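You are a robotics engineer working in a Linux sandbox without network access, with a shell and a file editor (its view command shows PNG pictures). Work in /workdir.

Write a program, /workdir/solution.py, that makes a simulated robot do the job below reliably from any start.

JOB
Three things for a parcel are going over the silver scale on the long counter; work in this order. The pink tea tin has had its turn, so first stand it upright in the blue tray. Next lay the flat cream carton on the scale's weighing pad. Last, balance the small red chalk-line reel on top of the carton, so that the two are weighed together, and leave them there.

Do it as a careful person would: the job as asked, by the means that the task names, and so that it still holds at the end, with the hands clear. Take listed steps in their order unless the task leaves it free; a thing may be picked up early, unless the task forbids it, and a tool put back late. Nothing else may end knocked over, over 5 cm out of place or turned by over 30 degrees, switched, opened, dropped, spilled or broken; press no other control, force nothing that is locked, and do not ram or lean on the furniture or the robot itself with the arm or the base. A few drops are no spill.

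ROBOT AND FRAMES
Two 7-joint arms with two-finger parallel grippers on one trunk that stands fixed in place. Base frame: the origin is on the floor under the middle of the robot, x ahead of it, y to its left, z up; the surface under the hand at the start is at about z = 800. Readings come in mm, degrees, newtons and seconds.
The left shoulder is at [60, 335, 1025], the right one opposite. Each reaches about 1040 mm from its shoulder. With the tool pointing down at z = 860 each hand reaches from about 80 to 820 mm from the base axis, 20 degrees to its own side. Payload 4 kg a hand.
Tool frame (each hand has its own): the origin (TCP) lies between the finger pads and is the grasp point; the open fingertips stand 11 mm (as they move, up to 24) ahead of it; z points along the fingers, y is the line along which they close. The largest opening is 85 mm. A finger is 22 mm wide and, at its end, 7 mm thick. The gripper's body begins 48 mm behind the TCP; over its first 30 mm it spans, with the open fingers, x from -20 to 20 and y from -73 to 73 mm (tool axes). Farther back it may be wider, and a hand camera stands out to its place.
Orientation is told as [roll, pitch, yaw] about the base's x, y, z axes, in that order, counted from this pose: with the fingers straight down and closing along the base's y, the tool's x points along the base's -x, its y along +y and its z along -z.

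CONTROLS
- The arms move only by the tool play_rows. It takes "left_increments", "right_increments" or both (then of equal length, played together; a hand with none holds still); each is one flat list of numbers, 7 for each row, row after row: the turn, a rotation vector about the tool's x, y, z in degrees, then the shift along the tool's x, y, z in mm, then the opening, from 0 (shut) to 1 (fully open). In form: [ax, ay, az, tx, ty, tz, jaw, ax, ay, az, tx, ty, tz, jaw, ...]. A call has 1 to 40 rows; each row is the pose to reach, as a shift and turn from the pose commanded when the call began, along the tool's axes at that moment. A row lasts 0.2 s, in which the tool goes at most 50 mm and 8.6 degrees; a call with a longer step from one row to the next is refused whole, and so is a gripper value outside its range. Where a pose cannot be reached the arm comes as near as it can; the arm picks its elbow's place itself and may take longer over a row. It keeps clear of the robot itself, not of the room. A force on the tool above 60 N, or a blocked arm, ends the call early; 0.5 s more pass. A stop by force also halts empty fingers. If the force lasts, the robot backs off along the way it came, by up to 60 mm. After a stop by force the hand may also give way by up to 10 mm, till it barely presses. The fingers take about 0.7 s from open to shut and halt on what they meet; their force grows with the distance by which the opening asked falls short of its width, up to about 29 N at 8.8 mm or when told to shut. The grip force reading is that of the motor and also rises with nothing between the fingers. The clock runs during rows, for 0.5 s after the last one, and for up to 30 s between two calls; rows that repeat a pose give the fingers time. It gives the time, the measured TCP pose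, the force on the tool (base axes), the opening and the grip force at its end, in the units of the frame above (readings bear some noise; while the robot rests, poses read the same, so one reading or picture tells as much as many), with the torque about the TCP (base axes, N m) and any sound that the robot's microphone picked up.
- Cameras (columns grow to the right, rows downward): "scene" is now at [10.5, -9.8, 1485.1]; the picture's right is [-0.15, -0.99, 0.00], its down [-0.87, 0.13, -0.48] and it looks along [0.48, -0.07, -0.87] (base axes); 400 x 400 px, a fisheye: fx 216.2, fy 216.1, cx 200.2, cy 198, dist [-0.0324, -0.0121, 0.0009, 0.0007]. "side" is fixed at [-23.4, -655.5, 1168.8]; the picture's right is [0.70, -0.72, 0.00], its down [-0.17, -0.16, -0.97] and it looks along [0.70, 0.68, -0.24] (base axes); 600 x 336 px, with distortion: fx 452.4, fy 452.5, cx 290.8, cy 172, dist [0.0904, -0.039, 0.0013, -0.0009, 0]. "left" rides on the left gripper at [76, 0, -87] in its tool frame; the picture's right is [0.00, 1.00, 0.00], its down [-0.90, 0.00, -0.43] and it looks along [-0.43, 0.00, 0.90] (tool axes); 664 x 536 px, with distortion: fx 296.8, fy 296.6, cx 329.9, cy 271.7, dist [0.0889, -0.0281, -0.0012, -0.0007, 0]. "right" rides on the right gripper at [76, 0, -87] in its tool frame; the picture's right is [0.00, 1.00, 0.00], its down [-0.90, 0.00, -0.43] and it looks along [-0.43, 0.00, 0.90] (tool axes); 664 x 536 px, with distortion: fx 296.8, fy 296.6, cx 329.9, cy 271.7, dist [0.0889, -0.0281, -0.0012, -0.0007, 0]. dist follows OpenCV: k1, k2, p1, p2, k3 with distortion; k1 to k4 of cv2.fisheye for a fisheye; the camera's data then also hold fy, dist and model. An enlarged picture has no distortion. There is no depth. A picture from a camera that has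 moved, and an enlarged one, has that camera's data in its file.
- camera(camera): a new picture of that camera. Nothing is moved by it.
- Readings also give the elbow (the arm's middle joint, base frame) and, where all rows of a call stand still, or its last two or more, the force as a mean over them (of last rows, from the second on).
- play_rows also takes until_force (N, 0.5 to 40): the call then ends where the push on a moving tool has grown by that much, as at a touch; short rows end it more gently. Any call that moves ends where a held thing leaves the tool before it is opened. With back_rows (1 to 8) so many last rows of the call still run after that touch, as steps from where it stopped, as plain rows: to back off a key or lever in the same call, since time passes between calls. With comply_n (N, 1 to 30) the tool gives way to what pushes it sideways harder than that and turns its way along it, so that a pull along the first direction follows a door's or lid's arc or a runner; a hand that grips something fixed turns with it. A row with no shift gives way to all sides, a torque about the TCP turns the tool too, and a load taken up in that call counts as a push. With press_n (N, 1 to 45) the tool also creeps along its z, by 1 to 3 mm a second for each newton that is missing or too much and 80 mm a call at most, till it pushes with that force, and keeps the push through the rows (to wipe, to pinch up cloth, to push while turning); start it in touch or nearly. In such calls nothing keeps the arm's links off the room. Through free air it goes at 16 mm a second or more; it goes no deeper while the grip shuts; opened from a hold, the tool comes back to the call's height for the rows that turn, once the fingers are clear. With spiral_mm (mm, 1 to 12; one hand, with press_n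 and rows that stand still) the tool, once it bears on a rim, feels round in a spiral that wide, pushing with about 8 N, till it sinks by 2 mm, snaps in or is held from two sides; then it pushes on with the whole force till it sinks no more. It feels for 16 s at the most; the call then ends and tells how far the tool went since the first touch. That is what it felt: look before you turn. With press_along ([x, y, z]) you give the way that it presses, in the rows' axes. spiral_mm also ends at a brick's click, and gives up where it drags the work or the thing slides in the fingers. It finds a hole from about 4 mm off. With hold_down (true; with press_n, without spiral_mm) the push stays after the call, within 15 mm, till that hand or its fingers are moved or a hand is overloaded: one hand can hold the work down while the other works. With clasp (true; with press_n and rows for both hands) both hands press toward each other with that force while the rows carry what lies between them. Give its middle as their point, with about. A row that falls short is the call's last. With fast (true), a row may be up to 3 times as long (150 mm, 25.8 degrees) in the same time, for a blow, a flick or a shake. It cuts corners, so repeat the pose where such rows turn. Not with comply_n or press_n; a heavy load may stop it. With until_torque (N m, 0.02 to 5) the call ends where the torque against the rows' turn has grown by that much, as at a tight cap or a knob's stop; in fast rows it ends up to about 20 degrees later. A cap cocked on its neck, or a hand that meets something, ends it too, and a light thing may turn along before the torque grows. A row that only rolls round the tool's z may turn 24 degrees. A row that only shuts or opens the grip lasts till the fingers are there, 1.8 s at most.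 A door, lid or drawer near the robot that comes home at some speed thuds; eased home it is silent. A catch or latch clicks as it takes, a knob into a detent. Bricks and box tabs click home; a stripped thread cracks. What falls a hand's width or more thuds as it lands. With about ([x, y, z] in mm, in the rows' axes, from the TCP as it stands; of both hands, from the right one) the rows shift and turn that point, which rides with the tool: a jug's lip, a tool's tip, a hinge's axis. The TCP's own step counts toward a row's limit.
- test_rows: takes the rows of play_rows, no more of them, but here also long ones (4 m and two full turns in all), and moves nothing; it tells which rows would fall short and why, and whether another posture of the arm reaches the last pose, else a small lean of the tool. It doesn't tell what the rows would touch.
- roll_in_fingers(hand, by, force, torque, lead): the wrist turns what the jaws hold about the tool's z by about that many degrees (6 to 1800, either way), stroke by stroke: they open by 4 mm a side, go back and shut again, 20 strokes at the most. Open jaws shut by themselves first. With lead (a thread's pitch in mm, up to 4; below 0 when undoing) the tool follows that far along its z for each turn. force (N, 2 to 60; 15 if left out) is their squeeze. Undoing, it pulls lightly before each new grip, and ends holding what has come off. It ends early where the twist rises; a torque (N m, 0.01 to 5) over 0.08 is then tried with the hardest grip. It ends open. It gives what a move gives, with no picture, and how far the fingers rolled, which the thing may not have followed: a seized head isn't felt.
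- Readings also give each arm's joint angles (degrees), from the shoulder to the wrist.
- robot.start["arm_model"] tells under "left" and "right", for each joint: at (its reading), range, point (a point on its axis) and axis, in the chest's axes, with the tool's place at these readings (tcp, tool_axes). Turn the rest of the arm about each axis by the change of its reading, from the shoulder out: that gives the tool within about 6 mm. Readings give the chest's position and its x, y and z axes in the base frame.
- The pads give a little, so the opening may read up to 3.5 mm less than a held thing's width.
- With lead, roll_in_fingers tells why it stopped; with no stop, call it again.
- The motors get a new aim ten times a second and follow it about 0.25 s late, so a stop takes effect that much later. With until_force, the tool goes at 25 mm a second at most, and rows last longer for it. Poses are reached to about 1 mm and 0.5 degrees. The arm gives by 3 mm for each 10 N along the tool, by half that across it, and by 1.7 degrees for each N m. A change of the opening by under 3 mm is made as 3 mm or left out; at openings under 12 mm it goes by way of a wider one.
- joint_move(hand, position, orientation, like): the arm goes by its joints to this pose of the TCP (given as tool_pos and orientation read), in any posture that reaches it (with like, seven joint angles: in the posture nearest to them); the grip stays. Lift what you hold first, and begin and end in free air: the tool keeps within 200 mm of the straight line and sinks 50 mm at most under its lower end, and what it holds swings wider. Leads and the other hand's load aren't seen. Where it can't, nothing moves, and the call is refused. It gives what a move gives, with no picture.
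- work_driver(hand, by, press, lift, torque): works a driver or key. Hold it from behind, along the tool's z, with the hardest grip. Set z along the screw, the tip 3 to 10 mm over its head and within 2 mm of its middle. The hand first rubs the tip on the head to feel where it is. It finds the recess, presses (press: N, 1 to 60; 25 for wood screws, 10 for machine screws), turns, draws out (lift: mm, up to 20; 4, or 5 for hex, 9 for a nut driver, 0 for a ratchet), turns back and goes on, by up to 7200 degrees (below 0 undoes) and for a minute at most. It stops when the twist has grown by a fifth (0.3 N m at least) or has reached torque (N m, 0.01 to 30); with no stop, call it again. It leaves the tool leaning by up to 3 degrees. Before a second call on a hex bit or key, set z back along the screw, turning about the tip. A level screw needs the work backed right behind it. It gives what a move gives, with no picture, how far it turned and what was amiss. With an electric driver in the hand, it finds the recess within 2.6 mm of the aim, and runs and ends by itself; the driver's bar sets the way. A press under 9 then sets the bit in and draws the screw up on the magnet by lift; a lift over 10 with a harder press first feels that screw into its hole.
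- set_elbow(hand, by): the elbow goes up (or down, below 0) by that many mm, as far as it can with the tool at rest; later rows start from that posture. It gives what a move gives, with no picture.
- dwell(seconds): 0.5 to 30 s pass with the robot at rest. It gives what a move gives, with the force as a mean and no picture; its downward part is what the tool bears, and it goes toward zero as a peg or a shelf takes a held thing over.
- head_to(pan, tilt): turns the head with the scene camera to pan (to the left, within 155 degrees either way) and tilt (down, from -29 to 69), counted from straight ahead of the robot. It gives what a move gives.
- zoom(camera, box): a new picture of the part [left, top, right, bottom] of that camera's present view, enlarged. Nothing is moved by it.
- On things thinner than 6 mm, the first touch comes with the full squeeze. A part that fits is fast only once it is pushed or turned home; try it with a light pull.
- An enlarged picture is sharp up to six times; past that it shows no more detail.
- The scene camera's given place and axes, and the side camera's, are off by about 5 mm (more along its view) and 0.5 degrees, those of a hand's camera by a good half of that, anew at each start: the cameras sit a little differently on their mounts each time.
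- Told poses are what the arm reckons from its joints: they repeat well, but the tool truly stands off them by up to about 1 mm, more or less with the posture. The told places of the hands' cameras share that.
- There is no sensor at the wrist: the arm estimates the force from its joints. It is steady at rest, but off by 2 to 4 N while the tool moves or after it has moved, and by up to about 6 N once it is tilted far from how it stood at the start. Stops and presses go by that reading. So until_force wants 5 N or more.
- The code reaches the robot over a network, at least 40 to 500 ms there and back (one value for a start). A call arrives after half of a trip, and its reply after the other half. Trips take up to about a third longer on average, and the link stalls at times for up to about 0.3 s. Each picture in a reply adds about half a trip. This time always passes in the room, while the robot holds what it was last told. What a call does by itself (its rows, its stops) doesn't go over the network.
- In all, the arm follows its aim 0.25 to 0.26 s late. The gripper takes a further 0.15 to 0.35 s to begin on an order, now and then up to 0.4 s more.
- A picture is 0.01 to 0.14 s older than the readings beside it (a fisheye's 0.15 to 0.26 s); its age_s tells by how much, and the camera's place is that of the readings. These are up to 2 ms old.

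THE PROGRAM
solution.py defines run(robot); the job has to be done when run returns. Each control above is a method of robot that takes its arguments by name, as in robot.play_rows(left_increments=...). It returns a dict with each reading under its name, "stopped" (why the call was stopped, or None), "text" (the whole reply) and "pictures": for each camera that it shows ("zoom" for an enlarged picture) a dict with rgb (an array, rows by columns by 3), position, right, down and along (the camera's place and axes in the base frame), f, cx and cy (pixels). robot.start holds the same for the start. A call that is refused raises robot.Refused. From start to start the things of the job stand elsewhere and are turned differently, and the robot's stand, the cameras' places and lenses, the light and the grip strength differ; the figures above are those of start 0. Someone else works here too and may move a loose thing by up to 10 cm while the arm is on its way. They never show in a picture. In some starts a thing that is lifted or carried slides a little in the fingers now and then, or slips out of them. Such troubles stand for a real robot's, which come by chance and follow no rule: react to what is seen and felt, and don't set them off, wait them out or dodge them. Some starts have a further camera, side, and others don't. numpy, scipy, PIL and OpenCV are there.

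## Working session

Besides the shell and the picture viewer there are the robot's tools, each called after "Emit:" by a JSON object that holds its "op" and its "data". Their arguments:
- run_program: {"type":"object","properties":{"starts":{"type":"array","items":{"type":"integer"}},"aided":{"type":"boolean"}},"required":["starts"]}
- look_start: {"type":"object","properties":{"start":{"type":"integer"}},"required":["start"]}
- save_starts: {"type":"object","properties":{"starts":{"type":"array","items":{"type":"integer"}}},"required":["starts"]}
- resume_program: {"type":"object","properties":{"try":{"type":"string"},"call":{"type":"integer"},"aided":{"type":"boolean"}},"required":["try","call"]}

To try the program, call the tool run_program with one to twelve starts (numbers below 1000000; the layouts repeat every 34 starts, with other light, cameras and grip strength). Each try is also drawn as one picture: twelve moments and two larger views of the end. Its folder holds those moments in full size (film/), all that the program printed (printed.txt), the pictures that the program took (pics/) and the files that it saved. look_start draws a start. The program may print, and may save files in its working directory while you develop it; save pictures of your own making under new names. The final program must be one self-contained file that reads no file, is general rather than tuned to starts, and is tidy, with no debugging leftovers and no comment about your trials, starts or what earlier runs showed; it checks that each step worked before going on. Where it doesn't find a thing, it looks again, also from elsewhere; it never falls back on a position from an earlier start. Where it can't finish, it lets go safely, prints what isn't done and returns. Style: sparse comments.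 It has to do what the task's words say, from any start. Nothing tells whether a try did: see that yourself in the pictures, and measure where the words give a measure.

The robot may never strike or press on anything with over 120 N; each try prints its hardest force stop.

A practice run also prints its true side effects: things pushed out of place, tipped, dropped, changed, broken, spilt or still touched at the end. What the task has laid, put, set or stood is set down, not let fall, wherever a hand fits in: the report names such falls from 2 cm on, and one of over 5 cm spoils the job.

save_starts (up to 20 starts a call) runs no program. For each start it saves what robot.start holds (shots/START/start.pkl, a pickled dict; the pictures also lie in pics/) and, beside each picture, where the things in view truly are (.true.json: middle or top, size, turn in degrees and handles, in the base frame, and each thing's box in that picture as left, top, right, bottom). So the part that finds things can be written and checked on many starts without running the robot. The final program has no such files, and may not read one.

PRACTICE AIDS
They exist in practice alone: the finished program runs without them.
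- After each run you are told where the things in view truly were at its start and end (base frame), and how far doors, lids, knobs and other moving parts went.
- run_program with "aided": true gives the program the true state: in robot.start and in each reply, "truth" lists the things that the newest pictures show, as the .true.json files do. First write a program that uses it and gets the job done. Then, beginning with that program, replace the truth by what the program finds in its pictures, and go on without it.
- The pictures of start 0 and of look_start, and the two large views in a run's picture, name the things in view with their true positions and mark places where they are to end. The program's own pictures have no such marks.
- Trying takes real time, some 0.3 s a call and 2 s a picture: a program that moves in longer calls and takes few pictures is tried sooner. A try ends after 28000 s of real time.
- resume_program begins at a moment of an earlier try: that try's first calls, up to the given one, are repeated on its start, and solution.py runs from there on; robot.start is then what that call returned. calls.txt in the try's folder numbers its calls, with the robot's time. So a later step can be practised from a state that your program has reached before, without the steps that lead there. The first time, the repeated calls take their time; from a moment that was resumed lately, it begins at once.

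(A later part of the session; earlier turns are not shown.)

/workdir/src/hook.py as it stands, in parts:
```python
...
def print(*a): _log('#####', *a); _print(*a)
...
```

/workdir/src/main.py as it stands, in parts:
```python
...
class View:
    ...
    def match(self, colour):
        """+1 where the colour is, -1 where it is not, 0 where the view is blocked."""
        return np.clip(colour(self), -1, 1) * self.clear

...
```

Emit:
{"op": "run_program", "data": {"starts": [5,12,13,14,15,16,17,18,19,20,21,22], "aided": true}}

```text
start 5: the program ran to its end; ended at 134 s after 97 calls; force stops 0; side effects: none; picture: runs/007_start5/film.png
truly, at the start (base frame, mm): tea tin middle [498.0, 136.0, 874.0], turned -90.0 degrees; parts tray middle [480.0, 356.0, 820.0], turned 0.0 degrees; small carton middle [480.0, -122.0, 809.0], turned 163.0 degrees; parts scale pan top [498.0, 136.0, 818.0], turned -90.0 degrees; chalk line reel middle [423.0, 4.0, 813.0], turned 148.0 degrees; lid middle [498.0, 136.0, 925.0], turned -90.0 degrees; concealed hinge arm middle [444.0, 324.0, 811.0], turned to -0.0 degrees (shut 0.0, open 100.0); concealed hinge middle [397.0, 325.0, 810.0], turned -2.0 degrees; parts scale middle [480.0, 136.0, 809.0], turned -90.0 degrees; parts scale tare button middle [394.0, 81.0, 819.0], slid to -0.0 (shut 0.0, open 2.0); rubbing stone middle [722.0, 391.0, 810.0], turned -35.0 degrees; water level tube middle [784.0, 77.0, 808.0]
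truly, at the end (base frame, mm): tea tin middle [527.0, 374.0, 860.0], turned -90.0 degrees; parts tray middle [480.0, 356.0, 820.0], turned 0.0 degrees; small carton middle [498.0, 139.0, 827.0], turned 90.0 degrees; parts scale pan top [498.0, 136.0, 818.0], turned -90.0 degrees; chalk line reel middle [498.0, 137.0, 849.0], turned -90.0 degrees; lid middle [527.0, 374.0, 911.0], turned -90.0 degrees; disc sander switch middle [426.0, -420.0, 871.0], slid to 0.0 (shut 0.0, open 12.0); disc sander middle [423.0, -414.0, 856.0], turned -58.0 degrees; concealed hinge middle [397.0, 325.0, 810.0], turned -2.0 degrees; concealed hinge arm middle [444.0, 324.0, 811.0], turned to -0.0 degrees (shut 0.0, open 100.0); parts scale tare button middle [394.0, 81.0, 819.0], slid to -0.0 (shut 0.0, open 2.0); wad of brown packing middle [570.0, 750.0, 870.0], turned -90.0 degrees; parts scale middle [480.0, 136.0, 809.0], turned -90.0 degrees
truly, parts that move: concealed hinge arm turns from 0 (shut) to 100 (open) degrees: -0 at the start, -0 to -0 on the way, -0 at the end; parts scale tare button slides from 0 (shut) to 2 (open) mm: -0 at the start, -0 to -0 on the way, -0 at the end; disc sander switch slides from 0 (shut) to 12 (open) mm: 0 at the start, 0 to 0 on the way, 0 at the end
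Done: the tin stands in the tray, and the reel rests on the carton on the scale's pad.

start 12: the program ran to its end; ended at 147 s after 99 calls; force stops 0; side effects: none; picture: runs/007_start12/film.png
truly, at the start (base frame, mm): tea tin middle [448.0, 30.0, 874.0], turned -90.0 degrees; parts tray middle [371.0, 274.0, 820.0], turned 87.0 degrees; small carton middle [659.0, -272.0, 809.0], turned -106.0 degrees; parts scale pan top [448.0, 30.0, 818.0], turned -90.0 degrees; chalk line reel middle [354.0, -210.0, 813.0], turned -105.0 degrees; lid middle [448.0, 30.0, 925.0], turned -90.0 degrees; concealed hinge middle [398.0, 190.0, 810.0], turned 86.0 degrees; concealed hinge arm middle [402.0, 237.0, 811.0], turned to -0.0 degrees (shut 0.0, open 100.0); parts scale middle [430.0, 30.0, 809.0], turned -90.0 degrees; parts scale tare button middle [344.0, -25.0, 819.0], slid to -0.0 (shut 0.0, open 2.0); disc sander switch middle [376.0, -470.0, 871.0], slid to 0.0 (shut 0.0, open 12.0); disc sander middle [373.0, -464.0, 856.0], turned -58.0 degrees; rubbing stone middle [672.0, 285.0, 810.0], turned -35.0 degrees; water level tube middle [734.0, 27.0, 808.0]
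truly, at the end (base frame, mm): tea tin middle [372.0, 329.0, 860.0], turned -90.0 degrees; parts tray middle [371.0, 274.0, 820.0], turned 87.0 degrees; small carton middle [450.0, 32.0, 827.0], turned -90.0 degrees; parts scale pan top [448.0, 30.0, 818.0], turned -90.0 degrees; chalk line reel middle [449.0, 30.0, 849.0], turned -90.0 degrees; lid middle [372.0, 329.0, 911.0], turned -90.0 degrees; parts scale tare button middle [344.0, -25.0, 819.0], slid to -0.0 (shut 0.0, open 2.0); disc sander switch middle [376.0, -470.0, 871.0], slid to 0.0 (shut 0.0, open 12.0); parts scale middle [430.0, 30.0, 809.0], turned -90.0 degrees; disc sander middle [373.0, -464.0, 856.0], turned -58.0 degrees; wad of brown packing middle [520.0, 700.0, 870.0], turned -90.0 degrees; concealed hinge arm middle [402.0, 237.0, 811.0], turned to -0.0 degrees (shut 0.0, open 100.0); concealed hinge middle [398.0, 190.0, 810.0], turned 86.0 degrees
truly, parts that move: concealed hinge arm turns from 0 (shut) to 100 (open) degrees: -0 at the start, -0 to -0 on the way, -0 at the end; parts scale tare button slides from 0 (shut) to 2 (open) mm: -0 at the start, -0 to -0 on the way, -0 at the end; disc sander switch slides from 0 (shut) to 12 (open) mm: 0 at the start, 0 to 0 on the way, 0 at the end; right middle base cupboard door turns from 0 (shut) to 100 (open) degrees: 0 at the start, 0 to 0 on the way, 0 at the end
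Done: the tin stands in the tray, and the reel rests on the carton on the scale's pad.

start 13: the program ran to its end; ended at 199 s after 173 calls; force stops 0; side effects: none; picture: runs/007_start13/film.png
truly, at the start (base frame, mm): tea tin middle [448.0, 89.0, 874.0], turned -90.0 degrees; parts tray middle [339.0, 342.0, 820.0], turned -75.0 degrees; small carton middle [645.0, -253.0, 809.0], turned 46.0 degrees; parts scale pan top [448.0, 89.0, 818.0], turned -90.0 degrees; chalk line reel middle [439.0, -61.0, 813.0], turned -98.0 degrees; lid middle [448.0, 89.0, 925.0], turned -90.0 degrees; parts scale tare button middle [344.0, 34.0, 819.0], slid to -0.0 (shut 0.0, open 2.0); concealed hinge arm middle [298.0, 368.0, 811.0], turned to -0.0 degrees (shut 0.0, open 100.0); parts scale middle [430.0, 89.0, 809.0], turned -90.0 degrees; concealed hinge middle [287.0, 414.0, 810.0], turned -76.0 degrees; disc sander switch middle [376.0, -420.0, 871.0], slid to 0.0 (shut 0.0, open 12.0); disc sander middle [373.0, -414.0, 856.0], turned -58.0 degrees
truly, at the end (base frame, mm): tea tin middle [357.0, 293.0, 860.0], turned -91.0 degrees; parts tray middle [339.0, 342.0, 820.0], turned -75.0 degrees; small carton middle [447.0, 91.0, 827.0], turned 90.0 degrees; parts scale pan top [448.0, 89.0, 818.0], turned -90.0 degrees; chalk line reel middle [443.0, 91.0, 849.0], turned -90.0 degrees; lid middle [357.0, 293.0, 911.0], turned -91.0 degrees; disc sander switch middle [376.0, -420.0, 871.0], slid to 0.0 (shut 0.0, open 12.0); disc sander middle [373.0, -414.0, 856.0], turned -58.0 degrees; concealed hinge middle [287.0, 414.0, 810.0], turned -76.0 degrees; concealed hinge arm middle [298.0, 368.0, 811.0], turned to -0.0 degrees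 (shut 0.0, open 100.0); parts scale middle [430.0, 89.0, 809.0], turned -90.0 degrees; wad of brown packing middle [520.0, 750.0, 870.0], turned -90.0 degrees
truly, parts that move: parts scale tare button slides from 0 (shut) to 2 (open) mm: -0 at the start, -0 to -0 on the way, -0 at the end; concealed hinge arm turns from 0 (shut) to 100 (open) degrees: -0 at the start, -0 to -0 on the way, -0 at the end; disc sander switch slides from 0 (shut) to 12 (open) mm: 0 at the start, 0 to 0 on the way, 0 at the end
lay carton on pad: it slipped out of the fingers
lay carton on pad: it slipped out of the fingers
lay carton on pad: it slipped out of the fingers
Done: the tin stands in the tray, and the reel rests on the carton on the scale's pad.

start 14: the program ran to its end; ended at 184 s after 121 calls; force stops 0; side effects: none; picture: runs/007_start14/film.png
truly, at the start (base frame, mm): tea tin middle [420.0, 0.0, 874.0], turned -90.0 degrees; parts tray middle [408.0, 288.0, 820.0], turned -49.0 degrees; small carton middle [622.0, -248.0, 809.0], turned 136.0 degrees; parts scale pan top [420.0, 0.0, 818.0], turned -90.0 degrees; chalk line reel middle [352.0, -257.0, 813.0], turned 8.0 degrees; lid middle [420.0, 0.0, 925.0], turned -90.0 degrees; parts scale middle [402.0, 0.0, 809.0], turned -90.0 degrees; concealed hinge arm middle [360.0, 294.0, 811.0], turned to -0.0 degrees (shut 0.0, open 100.0); disc sander switch middle [376.0, -470.0, 871.0], slid to 0.0 (shut 0.0, open 12.0); concealed hinge middle [330.0, 331.0, 810.0], turned -51.0 degrees; disc sander middle [373.0, -464.0, 856.0], turned -58.0 degrees; parts scale tare button middle [316.0, -55.0, 819.0], slid to -0.0 (shut 0.0, open 2.0); rubbing stone middle [644.0, 255.0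, 810.0], turned -35.0 degrees; water level tube middle [734.0, 27.0, 808.0]
truly, at the end (base frame, mm): tea tin middle [439.0, 256.0, 860.0], turned -91.0 degrees; parts tray middle [408.0, 288.0, 820.0], turned -49.0 degrees; small carton middle [419.0, 5.0, 827.0], turned 91.0 degrees; parts scale pan top [420.0, 0.0, 818.0], turned -90.0 degrees; chalk line reel middle [417.0, 8.0, 849.0], turned 91.0 degrees; parts scale tare button middle [316.0, -55.0, 819.0], slid to -0.0 (shut 0.0, open 2.0); parts scale middle [402.0, 0.0, 809.0], turned -90.0 degrees; lid middle [439.0, 256.0, 911.0], turned -91.0 degrees; disc sander switch middle [376.0, -470.0, 871.0], slid to 0.0 (shut 0.0, open 12.0); disc sander middle [373.0, -464.0, 856.0], turned -58.0 degrees; wad of brown packing middle [520.0, 700.0, 870.0], turned -90.0 degrees; concealed hinge middle [331.0, 330.0, 810.0], turned -51.0 degrees; concealed hinge arm middle [360.0, 294.0, 811.0], turned to -0.0 degrees (shut 0.0, open 100.0)
truly, parts that move: concealed hinge arm turns from 0 (shut) to 100 (open) degrees: -0 at the start, -0 to -0 on the way, -0 at the end; disc sander switch slides from 0 (shut) to 12 (open) mm: 0 at the start, 0 to 0 on the way, 0 at the end; parts scale tare button slides from 0 (shut) to 2 (open) mm: -0 at the start, -0 to -0 on the way, -0 at the end; right middle base cupboard door turns from 0 (shut) to 100 (open) degrees: 0 at the start, 0 to 0 on the way, 0 at the end
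balance reel on carton: it slipped out of the fingers
Done: the tin stands in the tray, and the reel rests on the carton on the scale's pad.

start 15: the program ran to its end; ended at 168 s after 105 calls; force stops 0; side effects: none; picture: runs/007_start15/film.png
truly, at the start (base frame, mm): tea tin middle [498.0, 234.0, 874.0], turned -90.0 degrees; parts tray middle [480.0, 454.0, 820.0], turned 0.0 degrees; small carton middle [534.0, 77.0, 809.0], turned 11.0 degrees; parts scale pan top [498.0, 234.0, 818.0], turned -90.0 degrees; chalk line reel middle [374.0, -55.0, 813.0], turned -109.0 degrees; lid middle [498.0, 234.0, 925.0], turned -90.0 degrees; concealed hinge middle [397.0, 423.0, 810.0], turned -2.0 degrees; parts scale tare button middle [394.0, 179.0, 819.0], slid to -0.0 (shut 0.0, open 2.0); concealed hinge arm middle [444.0, 422.0, 811.0], turned to -0.0 degrees (shut 0.0, open 100.0); parts scale middle [480.0, 234.0, 809.0], turned -90.0 degrees
truly, at the end (base frame, mm): tea tin middle [532.0, 469.0, 860.0], turned -90.0 degrees; parts tray middle [480.0, 454.0, 820.0], turned 0.0 degrees; small carton middle [497.0, 237.0, 827.0], turned 90.0 degrees; parts scale pan top [498.0, 234.0, 818.0], turned -90.0 degrees; chalk line reel middle [497.0, 238.0, 849.0], turned -90.0 degrees; lid middle [532.0, 469.0, 911.0], turned -90.0 degrees; disc sander switch middle [426.0, -420.0, 871.0], slid to 0.0 (shut 0.0, open 12.0); disc sander middle [423.0, -414.0, 856.0], turned -58.0 degrees; concealed hinge middle [397.0, 423.0, 810.0], turned -2.0 degrees; concealed hinge arm middle [444.0, 422.0, 811.0], turned to -0.0 degrees (shut 0.0, open 100.0); wad of brown packing middle [570.0, 750.0, 870.0], turned -90.0 degrees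; parts scale middle [480.0, 234.0, 809.0], turned -90.0 degrees; parts scale tare button middle [394.0, 179.0, 819.0], slid to -0.0 (shut 0.0, open 2.0)
truly, parts that move: parts scale tare button slides from 0 (shut) to 2 (open) mm: -0 at the start, -0 to -0 on the way, -0 at the end; concealed hinge arm turns from 0 (shut) to 100 (open) degrees: -0 at the start, -0 to -0 on the way, -0 at the end; disc sander switch slides from 0 (shut) to 12 (open) mm: 0 at the start, 0 to 0 on the way, 0 at the end
Done: the tin stands in the tray, and the reel rests on the carton on the scale's pad.

start 16: the program ran to its end; ended at 168 s after 125 calls; force stops 0; side effects: none; picture: runs/007_start16/film.png
truly, at the start (base frame, mm): tea tin middle [498.0, 34.0, 874.0], turned -90.0 degrees; parts tray middle [440.0, 306.0, 820.0], turned -175.0 degrees; small carton middle [705.0, -215.0, 809.0], turned 173.0 degrees; parts scale pan top [498.0, 34.0, 818.0], turned -90.0 degrees; chalk line reel middle [365.0, -98.0, 813.0], turned -95.0 degrees; lid middle [498.0, 34.0, 925.0], turned -90.0 degrees; disc sander switch middle [426.0, -470.0, 871.0], slid to 0.0 (shut 0.0, open 12.0); disc sander middle [423.0, -464.0, 856.0], turned -58.0 degrees; parts scale tare button middle [394.0, -21.0, 819.0], slid to -0.0 (shut 0.0, open 2.0); parts scale middle [480.0, 34.0, 809.0], turned -90.0 degrees; concealed hinge arm middle [473.0, 341.0, 811.0], turned to -0.0 degrees (shut 0.0, open 100.0); concealed hinge middle [520.0, 344.0, 810.0], turned -177.0 degrees
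truly, at the end (base frame, mm): tea tin middle [398.0, 288.0, 860.0], turned -91.0 degrees; parts tray middle [440.0, 306.0, 820.0], turned -175.0 degrees; small carton middle [498.0, 38.0, 827.0], turned -90.0 degrees; parts scale pan top [498.0, 34.0, 818.0], turned -90.0 degrees; chalk line reel middle [498.0, 37.0, 849.0], turned -91.0 degrees; lid middle [398.0, 288.0, 911.0], turned -91.0 degrees; parts scale tare button middle [394.0, -21.0, 819.0], slid to -0.0 (shut 0.0, open 2.0); disc sander switch middle [426.0, -470.0, 871.0], slid to 0.0 (shut 0.0, open 12.0); disc sander middle [423.0, -464.0, 856.0], turned -58.0 degrees; parts scale middle [480.0, 34.0, 809.0], turned -90.0 degrees; concealed hinge arm middle [473.0, 341.0, 811.0], turned to -0.0 degrees (shut 0.0, open 100.0); concealed hinge middle [520.0, 344.0, 810.0], turned -177.0 degrees; wad of brown packing middle [570.0, 700.0, 870.0], turned -90.0 degrees
truly, parts that move: disc sander switch slides from 0 (shut) to 12 (open) mm: 0 at the start, 0 to 0 on the way, 0 at the end; parts scale tare button slides from 0 (shut) to 2 (open) mm: -0 at the start, -0 to -0 on the way, -0 at the end; concealed hinge arm turns from 0 (shut) to 100 (open) degrees: -0 at the start, -0 to -0 on the way, -0 at the end
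lay carton on pad: it slipped out of the fingers
Done: the tin stands in the tray, and the reel rests on the carton on the scale's pad.

start 17: the program ran to its end; ended at 163 s after 100 calls; force stops 0; side effects: none; picture: runs/007_start17/film.png
truly, at the start (base frame, mm): tea tin middle [498.0, 157.0, 874.0], turned -90.0 degrees; parts tray middle [480.0, 377.0, 820.0], turned 0.0 degrees; small carton middle [535.0, -82.0, 809.0], turned -46.0 degrees; parts scale pan top [498.0, 157.0, 818.0], turned -90.0 degrees; chalk line reel middle [369.0, -245.0, 813.0], turned 158.0 degrees; lid middle [498.0, 157.0, 925.0], turned -90.0 degrees; concealed hinge middle [397.0, 346.0, 810.0], turned -2.0 degrees; concealed hinge arm middle [444.0, 345.0, 811.0], turned to -0.0 degrees (shut 0.0, open 100.0); parts scale tare button middle [394.0, 102.0, 819.0], slid to -0.0 (shut 0.0, open 2.0); parts scale middle [480.0, 157.0, 809.0], turned -90.0 degrees
truly, at the end (base frame, mm): tea tin middle [533.0, 396.0, 860.0], turned -90.0 degrees; parts tray middle [480.0, 377.0, 820.0], turned 0.0 degrees; small carton middle [502.0, 159.0, 827.0], turned -90.0 degrees; parts scale pan top [498.0, 157.0, 818.0], turned -90.0 degrees; chalk line reel middle [501.0, 159.0, 849.0], turned -91.0 degrees; lid middle [533.0, 396.0, 911.0], turned -90.0 degrees; disc sander switch middle [426.0, -470.0, 871.0], slid to 0.0 (shut 0.0, open 12.0); disc sander middle [423.0, -464.0, 856.0], turned -58.0 degrees; concealed hinge middle [397.0, 346.0, 810.0], turned -2.0 degrees; concealed hinge arm middle [444.0, 345.0, 811.0], turned to -0.0 degrees (shut 0.0, open 100.0); wad of brown packing middle [570.0, 700.0, 870.0], turned -90.0 degrees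; parts scale tare button middle [394.0, 102.0, 819.0], slid to -0.0 (shut 0.0, open 2.0); parts scale middle [480.0, 157.0, 809.0], turned -90.0 degrees
truly, parts that move: concealed hinge arm turns from 0 (shut) to 100 (open) degrees: -0 at the start, -0 to -0 on the way, -0 at the end; parts scale tare button slides from 0 (shut) to 2 (open) mm: -0 at the start, -0 to -0 on the way, -0 at the end; disc sander switch slides from 0 (shut) to 12 (open) mm: 0 at the start, 0 to 0 on the way, 0 at the end; right middle base cupboard door turns from 0 (shut) to 100 (open) degrees: 0 at the start, 0 to 0 on the way, 0 at the end
Done: the tin stands in the tray, and the reel rests on the carton on the scale's pad.

start 18: the program ran to its end; ended at 140 s after 99 calls; force stops 0; side effects: none; picture: runs/007_start18/film.png
truly, at the start (base frame, mm): tea tin middle [548.0, 189.0, 874.0], turned -90.0 degrees; parts tray middle [530.0, 409.0, 820.0], turned 0.0 degrees; small carton middle [613.0, 15.0, 809.0], turned -17.0 degrees; chalk line reel middle [486.0, -158.0, 813.0], turned -118.0 degrees; lid middle [548.0, 189.0, 925.0], turned -90.0 degrees; concealed hinge middle [447.0, 378.0, 810.0], turned -2.0 degrees; concealed hinge arm middle [494.0, 377.0, 811.0], turned to -0.0 degrees (shut 0.0, open 100.0); parts scale middle [530.0, 189.0, 809.0], turned -90.0 degrees; parts scale tare button middle [444.0, 134.0, 819.0], slid to -0.0 (shut 0.0, open 2.0)
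truly, at the end (base frame, mm): tea tin middle [586.0, 402.0, 860.0], turned -90.0 degrees; parts tray middle [530.0, 409.0, 820.0], turned 0.0 degrees; small carton middle [546.0, 189.0, 827.0], turned -90.0 degrees; parts scale pan top [548.0, 189.0, 818.0], turned -90.0 degrees; chalk line reel middle [545.0, 190.0, 849.0], turned -90.0 degrees; disc sander switch middle [476.0, -420.0, 871.0], slid to 0.0 (shut 0.0, open 12.0); lid middle [586.0, 402.0, 911.0], turned -90.0 degrees; disc sander middle [473.0, -414.0, 856.0], turned -58.0 degrees; concealed hinge middle [447.0, 378.0, 810.0], turned -2.0 degrees; concealed hinge arm middle [494.0, 377.0, 811.0], turned to -0.0 degrees (shut 0.0, open 100.0); parts scale tare button middle [444.0, 134.0, 819.0], slid to -0.0 (shut 0.0, open 2.0); wad of brown packing middle [620.0, 750.0, 870.0], turned -90.0 degrees
truly, parts that move: concealed hinge arm turns from 0 (shut) to 100 (open) degrees: -0 at the start, -0 to -0 on the way, -0 at the end; parts scale tare button slides from 0 (shut) to 2 (open) mm: -0 at the start, -0 to -0 on the way, -0 at the end; disc sander switch slides from 0 (shut) to 12 (open) mm: 0 at the start, 0 to 0 on the way, 0 at the end; right middle base cupboard door turns from 0 (shut) to 100 (open) degrees: 0 at the start, 0 to 0 on the way, 0 at the end
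Done: the tin stands in the tray, and the reel rests on the carton on the scale's pad.

start 19: the program ran to its end; ended at 176 s after 131 calls; force stops 0; side effects: none; picture: runs/007_start19/film.png
truly, at the start (base frame, mm): tea tin middle [498.0, -11.0, 874.0], turned -90.0 degrees; parts tray middle [471.0, 260.0, 820.0], turned -141.0 degrees; small carton middle [447.0, -209.0, 809.0], turned 89.0 degrees; parts scale pan top [498.0, -11.0, 818.0], turned -90.0 degrees; chalk line reel middle [373.0, -216.0, 813.0], turned -80.0 degrees; lid middle [498.0, -11.0, 925.0], turned -90.0 degrees; concealed hinge arm middle [478.0, 307.0, 811.0], turned to -0.0 degrees (shut 0.0, open 100.0); parts scale middle [480.0, -11.0, 809.0], turned -90.0 degrees; parts scale tare button middle [394.0, -66.0, 819.0], slid to -0.0 (shut 0.0, open 2.0); concealed hinge middle [516.0, 336.0, 810.0], turned -142.0 degrees; rubbing stone middle [722.0, 243.0, 810.0], turned -35.0 degrees; disc sander switch middle [426.0, -520.0, 871.0], slid to 0.0 (shut 0.0, open 12.0); disc sander middle [423.0, -514.0, 856.0], turned -58.0 degrees
truly, at the end (base frame, mm): tea tin middle [437.0, 221.0, 860.0], turned -90.0 degrees; parts tray middle [471.0, 260.0, 820.0], turned -141.0 degrees; small carton middle [501.0, -7.0, 827.0], turned 90.0 degrees; parts scale pan top [498.0, -11.0, 818.0], turned -90.0 degrees; chalk line reel middle [500.0, -7.0, 849.0], turned -90.0 degrees; parts scale tare button middle [394.0, -66.0, 819.0], slid to -0.0 (shut 0.0, open 2.0); parts scale middle [480.0, -11.0, 809.0], turned -90.0 degrees; lid middle [437.0, 221.0, 911.0], turned -90.0 degrees; wad of brown packing middle [570.0, 650.0, 870.0], turned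 -90.0 degrees; disc sander switch middle [426.0, -520.0, 871.0], slid to 0.0 (shut 0.0, open 12.0); concealed hinge middle [516.0, 336.0, 810.0], turned -142.0 degrees; concealed hinge arm middle [478.0, 307.0, 811.0], turned to -0.0 degrees (shut 0.0, open 100.0); disc sander middle [423.0, -514.0, 856.0], turned -58.0 degrees
truly, parts that move: concealed hinge arm turns from 0 (shut) to 100 (open) degrees: -0 at the start, -0 to -0 on the way, -0 at the end; parts scale tare button slides from 0 (shut) to 2 (open) mm: -0 at the start, -0 to -0 on the way, -0 at the end; disc sander switch slides from 0 (shut) to 12 (open) mm: 0 at the start, 0 to 0 on the way, 0 at the end; right middle base cupboard door turns from 0 (shut) to 100 (open) degrees: 0 at the start, 0 to 0 on the way, 0 at the end
balance reel on carton: it slipped out of the fingers
Done: the tin stands in the tray, and the reel rests on the carton on the scale's pad.

start 20: the program ran to its end; ended at 150 s after 97 calls; force stops 0; side effects: none; picture: runs/007_start20/film.png
truly, at the start (base frame, mm): tea tin middle [448.0, 176.0, 874.0], turned -90.0 degrees; parts tray middle [430.0, 396.0, 820.0], turned 0.0 degrees; small carton middle [537.0, 12.0, 809.0], turned 56.0 degrees; parts scale pan top [448.0, 176.0, 818.0], turned -90.0 degrees; chalk line reel middle [462.0, -147.0, 813.0], turned 67.0 degrees; lid middle [448.0, 176.0, 925.0], turned -90.0 degrees; concealed hinge arm middle [394.0, 364.0, 811.0], turned to -0.0 degrees (shut 0.0, open 100.0); parts scale middle [430.0, 176.0, 809.0], turned -90.0 degrees; concealed hinge middle [347.0, 365.0, 810.0], turned -2.0 degrees; parts scale tare button middle [344.0, 121.0, 819.0], slid to -0.0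 (shut 0.0, open 2.0); water level tube middle [734.0, 27.0, 808.0]
truly, at the end (base frame, mm): tea tin middle [484.0, 413.0, 860.0], turned -90.0 degrees; parts tray middle [430.0, 396.0, 820.0], turned 0.0 degrees; small carton middle [450.0, 178.0, 827.0], turned 90.0 degrees; parts scale pan top [448.0, 176.0, 818.0], turned -90.0 degrees; chalk line reel middle [449.0, 177.0, 849.0], turned 90.0 degrees; lid middle [484.0, 413.0, 911.0], turned -90.0 degrees; disc sander switch middle [376.0, -470.0, 871.0], slid to 0.0 (shut 0.0, open 12.0); concealed hinge arm middle [394.0, 364.0, 811.0], turned to -0.0 degrees (shut 0.0, open 100.0); concealed hinge middle [347.0, 365.0, 810.0], turned -2.0 degrees; disc sander middle [373.0, -464.0, 856.0], turned -58.0 degrees; wad of brown packing middle [520.0, 700.0, 870.0], turned -90.0 degrees; parts scale tare button middle [344.0, 121.0, 819.0], slid to -0.0 (shut 0.0, open 2.0); rubbing stone middle [672.0, 431.0, 810.0], turned -35.0 degrees
truly, parts that move: concealed hinge arm turns from 0 (shut) to 100 (open) degrees: -0 at the start, -0 to -0 on the way, -0 at the end; parts scale tare button slides from 0 (shut) to 2 (open) mm: -0 at the start, -0 to -0 on the way, -0 at the end; disc sander switch slides from 0 (shut) to 12 (open) mm: 0 at the start, 0 to 0 on the way, 0 at the end
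Done: the tin stands in the tray, and the reel rests on the carton on the scale's pad.

start 21: the program ran to its end; ended at 186 s after 126 calls; force stops 0; side effects: none; picture: runs/007_start21/film.png
truly, at the start (base frame, mm): tea tin middle [448.0, 124.0, 874.0], turned -90.0 degrees; parts tray middle [430.0, 344.0, 820.0], turned 0.0 degrees; small carton middle [468.0, -134.0, 809.0], turned -55.0 degrees; parts scale pan top [448.0, 124.0, 818.0], turned -90.0 degrees; chalk line reel middle [323.0, -259.0, 813.0], turned 135.0 degrees; lid middle [448.0, 124.0, 925.0], turned -90.0 degrees; parts scale middle [430.0, 124.0, 809.0], turned -90.0 degrees; concealed hinge arm middle [394.0, 312.0, 811.0], turned to -0.0 degrees (shut 0.0, open 100.0); parts scale tare button middle [344.0, 69.0, 819.0], slid to -0.0 (shut 0.0, open 2.0); concealed hinge middle [347.0, 313.0, 810.0], turned -2.0 degrees; rubbing stone middle [672.0, 379.0, 810.0], turned -35.0 degrees
truly, at the end (base frame, mm): tea tin middle [481.0, 361.0, 860.0], turned -90.0 degrees; parts tray middle [430.0, 344.0, 820.0], turned 0.0 degrees; small carton middle [448.0, 128.0, 827.0], turned -90.0 degrees; parts scale pan top [448.0, 124.0, 818.0], turned -90.0 degrees; chalk line reel middle [448.0, 128.0, 849.0], turned 89.0 degrees; lid middle [481.0, 361.0, 911.0], turned -90.0 degrees; disc sander switch middle [376.0, -470.0, 871.0], slid to 0.0 (shut 0.0, open 12.0); disc sander middle [373.0, -464.0, 856.0], turned -58.0 degrees; wad of brown packing middle [520.0, 700.0, 870.0], turned -90.0 degrees; concealed hinge arm middle [394.0, 312.0, 811.0], turned to -0.0 degrees (shut 0.0, open 100.0); concealed hinge middle [347.0, 313.0, 810.0], turned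 -2.0 degrees; parts scale tare button middle [344.0, 69.0, 819.0], slid to -0.0 (shut 0.0, open 2.0); parts scale middle [430.0, 124.0, 809.0], turned -90.0 degrees
truly, parts that move: concealed hinge arm turns from 0 (shut) to 100 (open) degrees: -0 at the start, -0 to -0 on the way, -0 at the end; parts scale tare button slides from 0 (shut) to 2 (open) mm: -0 at the start, -0 to -0 on the way, -0 at the end; disc sander switch slides from 0 (shut) to 12 (open) mm: 0 at the start, 0 to 0 on the way, 0 at the end; right middle base cupboard door turns from 0 (shut) to 100 (open) degrees: 0 at the start, 0 to 0 on the way, 0 at the end
balance reel on carton: it slipped out of the fingers
Done: the tin stands in the tray, and the reel rests on the carton on the scale's pad.

start 22: the program ran to its end; ended at 133 s after 99 calls; force stops 0; side effects: none; picture: runs/007_start22/film.png
truly, at the start (base frame, mm): tea tin middle [448.0, 94.0, 874.0], turned -90.0 degrees; parts tray middle [430.0, 314.0, 820.0], turned 0.0 degrees; small carton middle [532.0, -89.0, 809.0], turned 178.0 degrees; parts scale pan top [448.0, 94.0, 818.0], turned -90.0 degrees; chalk line reel middle [399.0, -231.0, 813.0], turned 4.0 degrees; lid middle [448.0, 94.0, 925.0], turned -90.0 degrees; concealed hinge arm middle [394.0, 282.0, 811.0], turned to -0.0 degrees (shut 0.0, open 100.0); concealed hinge middle [347.0, 283.0, 810.0], turned -2.0 degrees; parts scale middle [430.0, 94.0, 809.0], turned -90.0 degrees; parts scale tare button middle [344.0, 39.0, 819.0], slid to -0.0 (shut 0.0, open 2.0); rubbing stone middle [672.0, 349.0, 810.0], turned -35.0 degrees
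truly, at the end (base frame, mm): tea tin middle [477.0, 328.0, 860.0], turned -90.0 degrees; parts tray middle [430.0, 314.0, 820.0], turned 0.0 degrees; small carton middle [448.0, 95.0, 827.0], turned 90.0 degrees; parts scale pan top [448.0, 94.0, 818.0], turned -90.0 degrees; chalk line reel middle [447.0, 94.0, 849.0], turned 90.0 degrees; lid middle [477.0, 328.0, 911.0], turned -90.0 degrees; disc sander switch middle [376.0, -470.0, 871.0], slid to 0.0 (shut 0.0, open 12.0); disc sander middle [373.0, -464.0, 856.0], turned -58.0 degrees; parts scale tare button middle [344.0, 39.0, 819.0], slid to -0.0 (shut 0.0, open 2.0); wad of brown packing middle [520.0, 700.0, 870.0], turned -90.0 degrees; concealed hinge arm middle [394.0, 282.0, 811.0], turned to -0.0 degrees (shut 0.0, open 100.0); concealed hinge middle [347.0, 283.0, 810.0], turned -2.0 degrees; parts scale middle [430.0, 94.0, 809.0], turned -90.0 degrees
truly, parts that move: concealed hinge arm turns from 0 (shut) to 100 (open) degrees: -0 at the start, -0 to -0 on the way, -0 at the end; parts scale tare button slides from 0 (shut) to 2 (open) mm: -0 at the start, -0 to -0 on the way, -0 at the end; disc sander switch slides from 0 (shut) to 12 (open) mm: 0 at the start, 0 to 0 on the way, 0 at the end; right middle base cupboard door turns from 0 (shut) to 100 (open) degrees: 0 at the start, 0 to 0 on the way, 0 at the end
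Done: the tin stands in the tray, and the reel rests on the carton on the scale's pad.
```

```bash
cd /workdir && for s in 13 16 14 19 21; do echo "== $s"; grep -B7 -A9 '#####.*slipped' runs/007_start$s/log.txt | grep -vE '^\s+look|  fit |detect' | sed -E 's/\[[-0-9, ]+\] +(stopped[^<]{0,60})?/ \1/; s/<persist.*//' | cut -c1-170; done
```

```text
== 13
80.2 right [ 612.1 -209.1  821.9] -132 0 w 59.2 12.5 F [3.3, 1.6, 1.2]  set_jaws<grip<pick_up<lay_carton_on_pad
81.4 right [ 612.7 -209.3  865.5] -132 0 w 59.2 12.4 F [1.7, 0.9, -2.5]  move<carry<put_on<lay_carton_on_pad
      truth small carton [612.0, -209.0, 852.0] 48.0 0
     in_hand carton [ 612.2 -209.2  851. ] yaw 48.2 tilt 0.7 sup 0.99 vis 0.74 fill 0.99
84.0 right [536.9 -70.6 864.7] -113 0 w 54.7 0.0 F [2.6, -0.2, 0.3]  stopped in row 9 (right hand): the held thing left the tool; the comma move<carry<put_on<lay_carton_o
##### lay carton on pad: it slipped out of the fingers
85.5 right [537.  -70.9 864.7] -113 0 w 76.0 0.1 F [2.8, -0.1, 0.3]  set_jaws<let_go
86.9 right [536.7 -70.5 915.7] -113 0 w 76.0 0.1 F [3.4, 1.1, -2.1]  move<rise<let_go
88.0 right [ 537.2  -70.6 1004.8] -113 0 w 76.0 0.0 F [1.3, 0.4, -2.1]  move<move_near<rise<let_go
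      truth small carton [562.0, -120.0, 809.0] 60.0 0
90.5 right [ 428.2   89.5 1015. ] -113 0 w 76.0 0.0 F [2.6, 0.6, -0.8]  move<move_near<look_down_on<find_pad
--
105.3 right [ 562.3 -118.7  822. ] -120 0 w 59.2 13.3 F [0.2, -0.3, 2.1]  set_jaws<grip<pick_up<lay_carton_on_pad
106.5 right [ 562.5 -118.4  865.1] -120 0 w 59.2 12.8 F [2.7, 0.1, -2.0]  move<carry<put_on<lay_carton_on_pad
      truth small carton [562.0, -119.0, 852.0] 60.0 0
     in_hand carton [ 561.7 -119.3  850.9] yaw 60.4 tilt 0.6 sup 0.84 vis 0.76 fill 0.96
109.1 right [466.1  60.6 866.9] -95 0 w 55.2 0.0 F [2.3, 0.1, -0.7]  stopped in row 10 (right hand): the held thing left the tool; the comm move<carry<put_on<lay_carton_o
##### lay carton on pad: it slipped out of the fingers
110.2 right [466.2  60.6 866.7] -95 0 w 76.4 0.0 F [1.4, -0.2, -0.8]  set_jaws<let_go
111.6 right [466.   61.  917.6] -95 0 w 76.4 0.0 F [1.9, 1.4, -1.1]  move<rise<let_go
112.7 right [ 466.1   60.7 1005. ] -95 0 w 76.0 0.0 F [2.6, 1.2, -1.8]  move<move_near<rise<let_go
      truth small carton [485.0, 21.0, 831.0] 80.0 4
113.9 right [ 429.2   91.1 1014.4] -95 0 w 76.0 0.2 F [2.1, 0.5, -1.9]  move<move_near<look_down_on<find_pad
--
129.3 right [484.9  21.9 845.7] -99 0 w 59.6 12.2 F [1.3, -0.5, 2.2]  set_jaws<grip<pick_up<lay_carton_on_pad
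130.3 right [484.3  22.4 869.6] -100 0 w 59.6 12.8 F [1.4, 1.0, -2.2]  move<carry<put_on<lay_carton_on_pad
      truth small carton [484.0, 21.0, 855.0] 80.0 4
     in_hand carton [484.2  21.4 852.8] yaw 80.0 tilt 5.4 sup 0.94 vis 0.73 fill 0.97
131.7 right [447.2  91.8 873.8] -91 0 w 54.7 0.0 F [2.3, 0.0, -0.2]  stopped in row 4 (right hand): the held thing left the tool; the comma move<carry<put_on<lay_carton_o
##### lay carton on pad: it slipped out of the fingers
133.1 right [447.1  91.9 873.7] -91 0 w 76.0 0.1 F [2.2, -0.1, 0.1]  set_jaws<let_go
134.4 right [446.7  92.  924. ] -91 1 w 76.0 0.2 F [2.3, 0.0, -0.1]  move<rise<let_go
135.7 right [ 447.2   91.9 1005.2] -91 1 w 76.0 0.0 F [2.3, 0.4, -0.5]  move<move_near<rise<let_go
      truth small carton [462.0, 62.0, 827.0] 85.0 0
137.0 right [ 429.3   91.  1013.7] -91 0 w 76.0 0.0 F [4.1, 1.0, 0.7]  move<move_near<look_down_on<find_pad
== 16
79.1 right [ 703.5 -214.3  822.3] -187 0 w 59.2 13.7 F [1.3, 1.5, 0.9]  set_jaws<grip<pick_up<lay_carton_on_pad
80.3 right [ 703.2 -214.4  865.1] -187 0 w 59.2 14.0 F [0.0, 0.9, 0.9]  move<carry<put_on<lay_carton_on_pad
      truth small carton [705.0, -214.0, 852.0] 173.0 0
     in_hand carton [ 703.4 -213.3  850.7] yaw 172.6 tilt 0.1 sup 0.92 vis 0.76 fill 0.99
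82.5 right [ 648.6 -147.9  865.5] -161 0 w 54.8 0.1 F [-0.1, 1.0, 0.8]  stopped in row 7 (right hand): the held thing left the tool; the comma move<carry<put_on<lay_carto
##### lay carton on pad: it slipped out of the fingers
83.8 right [ 648.8 -147.8  865.7] -161 0 w 75.9 0.1 F [0.8, 0.8, 0.0]  set_jaws<let_go
85.4 right [ 648.8 -148.   915.7] -161 0 w 75.9 0.0 F [1.3, 2.1, 0.6]  move<rise<let_go
86.7 right [ 649.2 -148.1 1005.1] -161 0 w 75.9 0.1 F [0.4, 0.8, 0.3]  move<move_near<rise<let_go
      truth small carton [685.0, -190.0, 809.0] -178.0 0
89.3 right [ 477.1   36.4 1016.2] -161 0 w 75.9 0.0 F [1.2, -0.2, 1.2]  move<move_near<look_down_on<find_pad
== 14
119.6 right [ 352.  -259.1  826.4] -173 0 w 55.8 0.0 F [-1.1, -0.6, 0.3]  move<close_in<pick_up<balance_reel_on_carton
121.7 right [ 352.1 -258.8  826.5] -173 0 w 40.2 35.3 F [-1.1, -0.7, 0.4]  set_jaws<grip<pick_up<balance_reel_on_carton
123.3 right [ 352.1 -259.2  888. ] -173 0 w 29.6 0.0 F [0.2, 0.1, -0.7]  stopped in row 4 (right hand): the held thing left the tool; the comma move<carry<put_on<balance_
##### balance reel on carton: it slipped out of the fingers
125.0 right [ 352.1 -259.2  887.8] -173 0 w 55.8 0.1 F [0.2, 0.1, -0.8]  set_jaws<let_go
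126.6 right [ 352.2 -258.9  938.5] -173 0 w 55.8 0.0 F [-0.4, -1.2, -0.3]  move<rise<let_go
127.9 right [ 351.6 -258.9 1004.4] -173 0 w 55.8 0.0 F [-0.6, -1.2, 0.5]  move<move_near<rise<let_go
      truth chalk line reel [355.0, -258.0, 813.0] 1.0 0
135.6 right [ 411.2 -130.4 1140.2] -20 0 w 55.8 0.1 F [-0.4, -0.9, -0.3]  move<move_near<visit<search
== 19
129.4 right [ 373.  -216.3  825.2] -81 0 w 40.0 27.0 F [0.5, 0.9, 0.6]  set_jaws<grip<pick_up<balance_reel_on_carton
130.9 right [ 373.2 -216.5  886.9] -81 0 w 40.0 27.9 F [0.4, -0.9, -1.7]  move<carry<put_on<balance_reel_on_carton
      truth chalk line reel [373.0, -216.0, 874.0] -80.0 0
     in_hand reel(55, 40, 26) [ 373.6 -215.7  876.3] yaw 99.8 tilt 2.6 sup 0.92 vis 0.51 fill 0.68
132.8 right [ 415.3 -146.6  886.8] -84 0 w 29.6 0.1 F [0.5, 0.2, 0.8]  stopped in row 6 (right hand): the held thing left the tool; the comma move<carry<put_on<balance_re
##### balance reel on carton: it slipped out of the fingers
134.5 right [ 415.3 -146.8  886.9] -84 0 w 55.6 0.1 F [0.4, 0.8, -0.6]  set_jaws<let_go
135.9 right [ 415.1 -146.9  937.1] -84 0 w 55.6 0.0 F [0.6, 1.6, -1.2]  move<rise<let_go
137.2 right [ 415.3 -147.1 1004.5] -84 0 w 55.6 0.0 F [1.1, 0.3, -0.8]  move<move_near<rise<let_go
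      truth chalk line reel [389.0, -187.0, 813.0] -90.0 0
139.6 right [ 480.6  -11.4 1014.4] -84 0 w 55.6 0.1 F [0.0, 0.0, 0.0]  move<move_near<look_down_on<find_pad
== 21
127.4 right [ 321.7 -259.9  825.8] -225 -1 w 39.9 28.0 F [0.6, 1.8, 3.9]  set_jaws<grip<pick_up<balance_reel_on_carton
128.9 right [ 322. -260.  887.] -225 0 w 39.9 27.6 F [0.0, 1.9, 0.6]  move<carry<put_on<balance_reel_on_carton
      truth chalk line reel [322.0, -260.0, 874.0] 135.0 0
     in_hand reel(55, 40, 26) [ 321.2 -262.   876.3] yaw 135.3 tilt 1.8 sup 0.85 vis 0.54 fill 0.71
131.8 right [ 357.6 -148.8  886.5] -186 -1 w 29.6 0.1 F [0.6, 1.2, 1.5]  stopped in row 10 (right hand): the held thing left the tool; the comm move<carry<put_on<balance_
##### balance reel on carton: it slipped out of the fingers
133.3 right [ 357.6 -148.9  886.4] -186 -1 w 56.7 0.1 F [0.4, 1.9, 1.9]  set_jaws<let_go
134.8 right [ 356.9 -148.7  936.5] -186 0 w 56.7 0.1 F [0.4, 1.9, 1.4]  move<rise<let_go
136.2 right [ 357.4 -149.  1005.1] -186 0 w 56.7 0.1 F [-1.3, 1.8, 2.6]  move<move_near<rise<let_go
      truth chalk line reel [328.0, -199.0, 813.0] 108.0 0
139.4 right [ 429.2  126.3 1014.6] -186 0 w 56.7 0.1 F [2.8, 2.7, 2.2]  move<move_near<look_down_on<find_pad
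```

```bash
cd /workdir && cat > st.py <<'EOF'
import sys,glob,re
for d in sorted(glob.glob(sys.argv[1]),key=lambda d:int(d.split('start')[1])):
    L=open(d+'/log.txt').read().split('\n'); z=None; o={'tea tin':[], 'carton':[], 'reel':[]}; tray=[]
    for l in L:
        m=re.match(r'[\d.]+ right \[([^\]]*)\] (-?\d+) (-?\d+)',l)
        if m: z=float(m.group(1).split()[2]); lean=m.group(3)
        m=re.match(r'\s+in_hand (tea tin|carton|reel)(\(.*\))? \[([^\]]*)\] yaw \S+ tilt (\S+) sup (\S+) vis (\S+) fill (\S+)',l)
        if m: o[m.group(1)].append('%.0f/%.0f%s'%(float(m.group(3).split()[2])-z,float(m.group(4)),'' if float(m.group(5))>0.75 else '(%s)'%m.group(5)))
        if 'in_hand None' in l: o['reel'].append('NONE')
    print(d.split('start')[1],'| tin',*o['tea tin'],'| carton',*o['carton'],'| reel',*o['reel'])
EOF
python st.py 'runs/007_*'; python st.py 'runs/006_*' | cut -c1-150
```

```text
5 | tin 34/1 34/0 34/1 34/0 34/0 | carton -14/1 -15/1(0.67) | reel -10/5 -11/4
12 | tin 35/0 35/0 35/0 34/0 35/0 | carton -15/1(0.62) -14/1(0.69) | reel -10/2(0.67) -11/3
13 | tin 34/1 34/0 27/1 25/2 24/1 | carton -14/1 -14/1 -17/5 -16/1 -14/1 | reel -7/9 -8/9
14 | tin 36/0 37/1 36/1 36/0 36/0 | carton -14/0 -19/1(0.64) | reel -8/5 -16/5
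15 | tin 35/1 34/0 27/1 28/0 27/0 | carton -18/2 -17/0 | reel -18/15 -26/13
16 | tin 35/1 15/13 20/1 20/0 20/0 | carton -14/0 -15/1 -14/1 | reel -11/6 -13/8
17 | tin 35/1 34/0 35/1 34/0 34/0 | carton -14/1 -14/0 | reel -10/4 -11/5
18 | tin 33/3 33/0 33/0 34/0 34/0 | carton -17/0 -16/1 | reel -12/10 -11/7
19 | tin 35/0 34/0 34/0 34/0 34/0 | carton -15/0(0.53) -21/1(0.68) | reel -11/3 -12/2 -15/3
20 | tin 36/0 35/0 36/0 36/0 36/0 | carton -16/1(0.56) -15/1 | reel -12/2(0.69) -13/2
21 | tin 35/1 29/0 29/0 29/0 29/0 | carton -17/1 -15/1(0.75) | reel -11/2 -13/7 -14/8
22 | tin 32/4 32/0 33/2 34/0 34/0 | carton -14/0 -14/0 | reel -10/5 -9/8
1 | tin 34/1 33/0 34/0 34/0 34/0 | carton -15/1(0.71) -16/0(0.62) | reel -11/4 -12/4
2 | tin 36/1 35/0 36/0 36/0 36/0 | carton -17/2(0.75) -17/2(0.56) | reel -18/3 -19/1
3 | tin 35/1 35/0 35/1 35/0 35/0 | carton -15/1 -16/1(0.66) | reel -14/9 -15/9 -13/4 -13/4 -12/4 -13/4 -13/4 -12/4 -14/6 -14/6
4 | tin 35/1 35/0 35/0 34/0 34/0 | carton -15/0(0.71) -16/1(0.63) | reel -12/2(0.70) -11/4
5 | tin 35/1 17/14 18/5 18/4 17/4 | carton -14/0 -14/1(0.67) | reel -10/5 -16/3 -12/41 -15/42
6 | tin 35/0 36/1 35/0 35/0 36/0 | carton -16/1 -16/1(0.51) | reel -17/4 -17/3 -13/50 -13/55
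7 | tin 35/0 34/0 34/0 34/0 34/0 | carton -16/2 -15/0 | reel -10/4 -11/4 -12/39 -12/41
8 | tin 36/0 36/1 35/0 36/0 35/0 | carton -15/2 -15/1(0.62) -14/1(0.61) -16/1(0.58) | reel -16/23 -13/7 -12/48 -13/46
9 | tin 35/1 35/0 34/0 35/0 35/0 | carton -15/1 -14/1(0.65) | reel -11/4 -12/3 -13/5 -13/5 -13/5 -12/5
10 | tin 35/1 35/0 35/0 35/0 35/0 | carton -15/1(0.66) -14/1 | reel -7/10 -8/9
11 | tin 35/1 34/0 34/0 34/0 34/0 | carton -14/1 -14/0(0.61) | reel -12/2 -11/4 -13/40 -13/40
12 | tin 36/0 35/1 36/1 35/0 35/1 35/1 35/1 36/1 36/0 36/0 36/1 36/1 36/1 36/1 36/1 36/0 35/0 35/0 35/1 35/1 35/0 35/0 35/0 35/0 35/0 36/1 36/1 35/1 3
```

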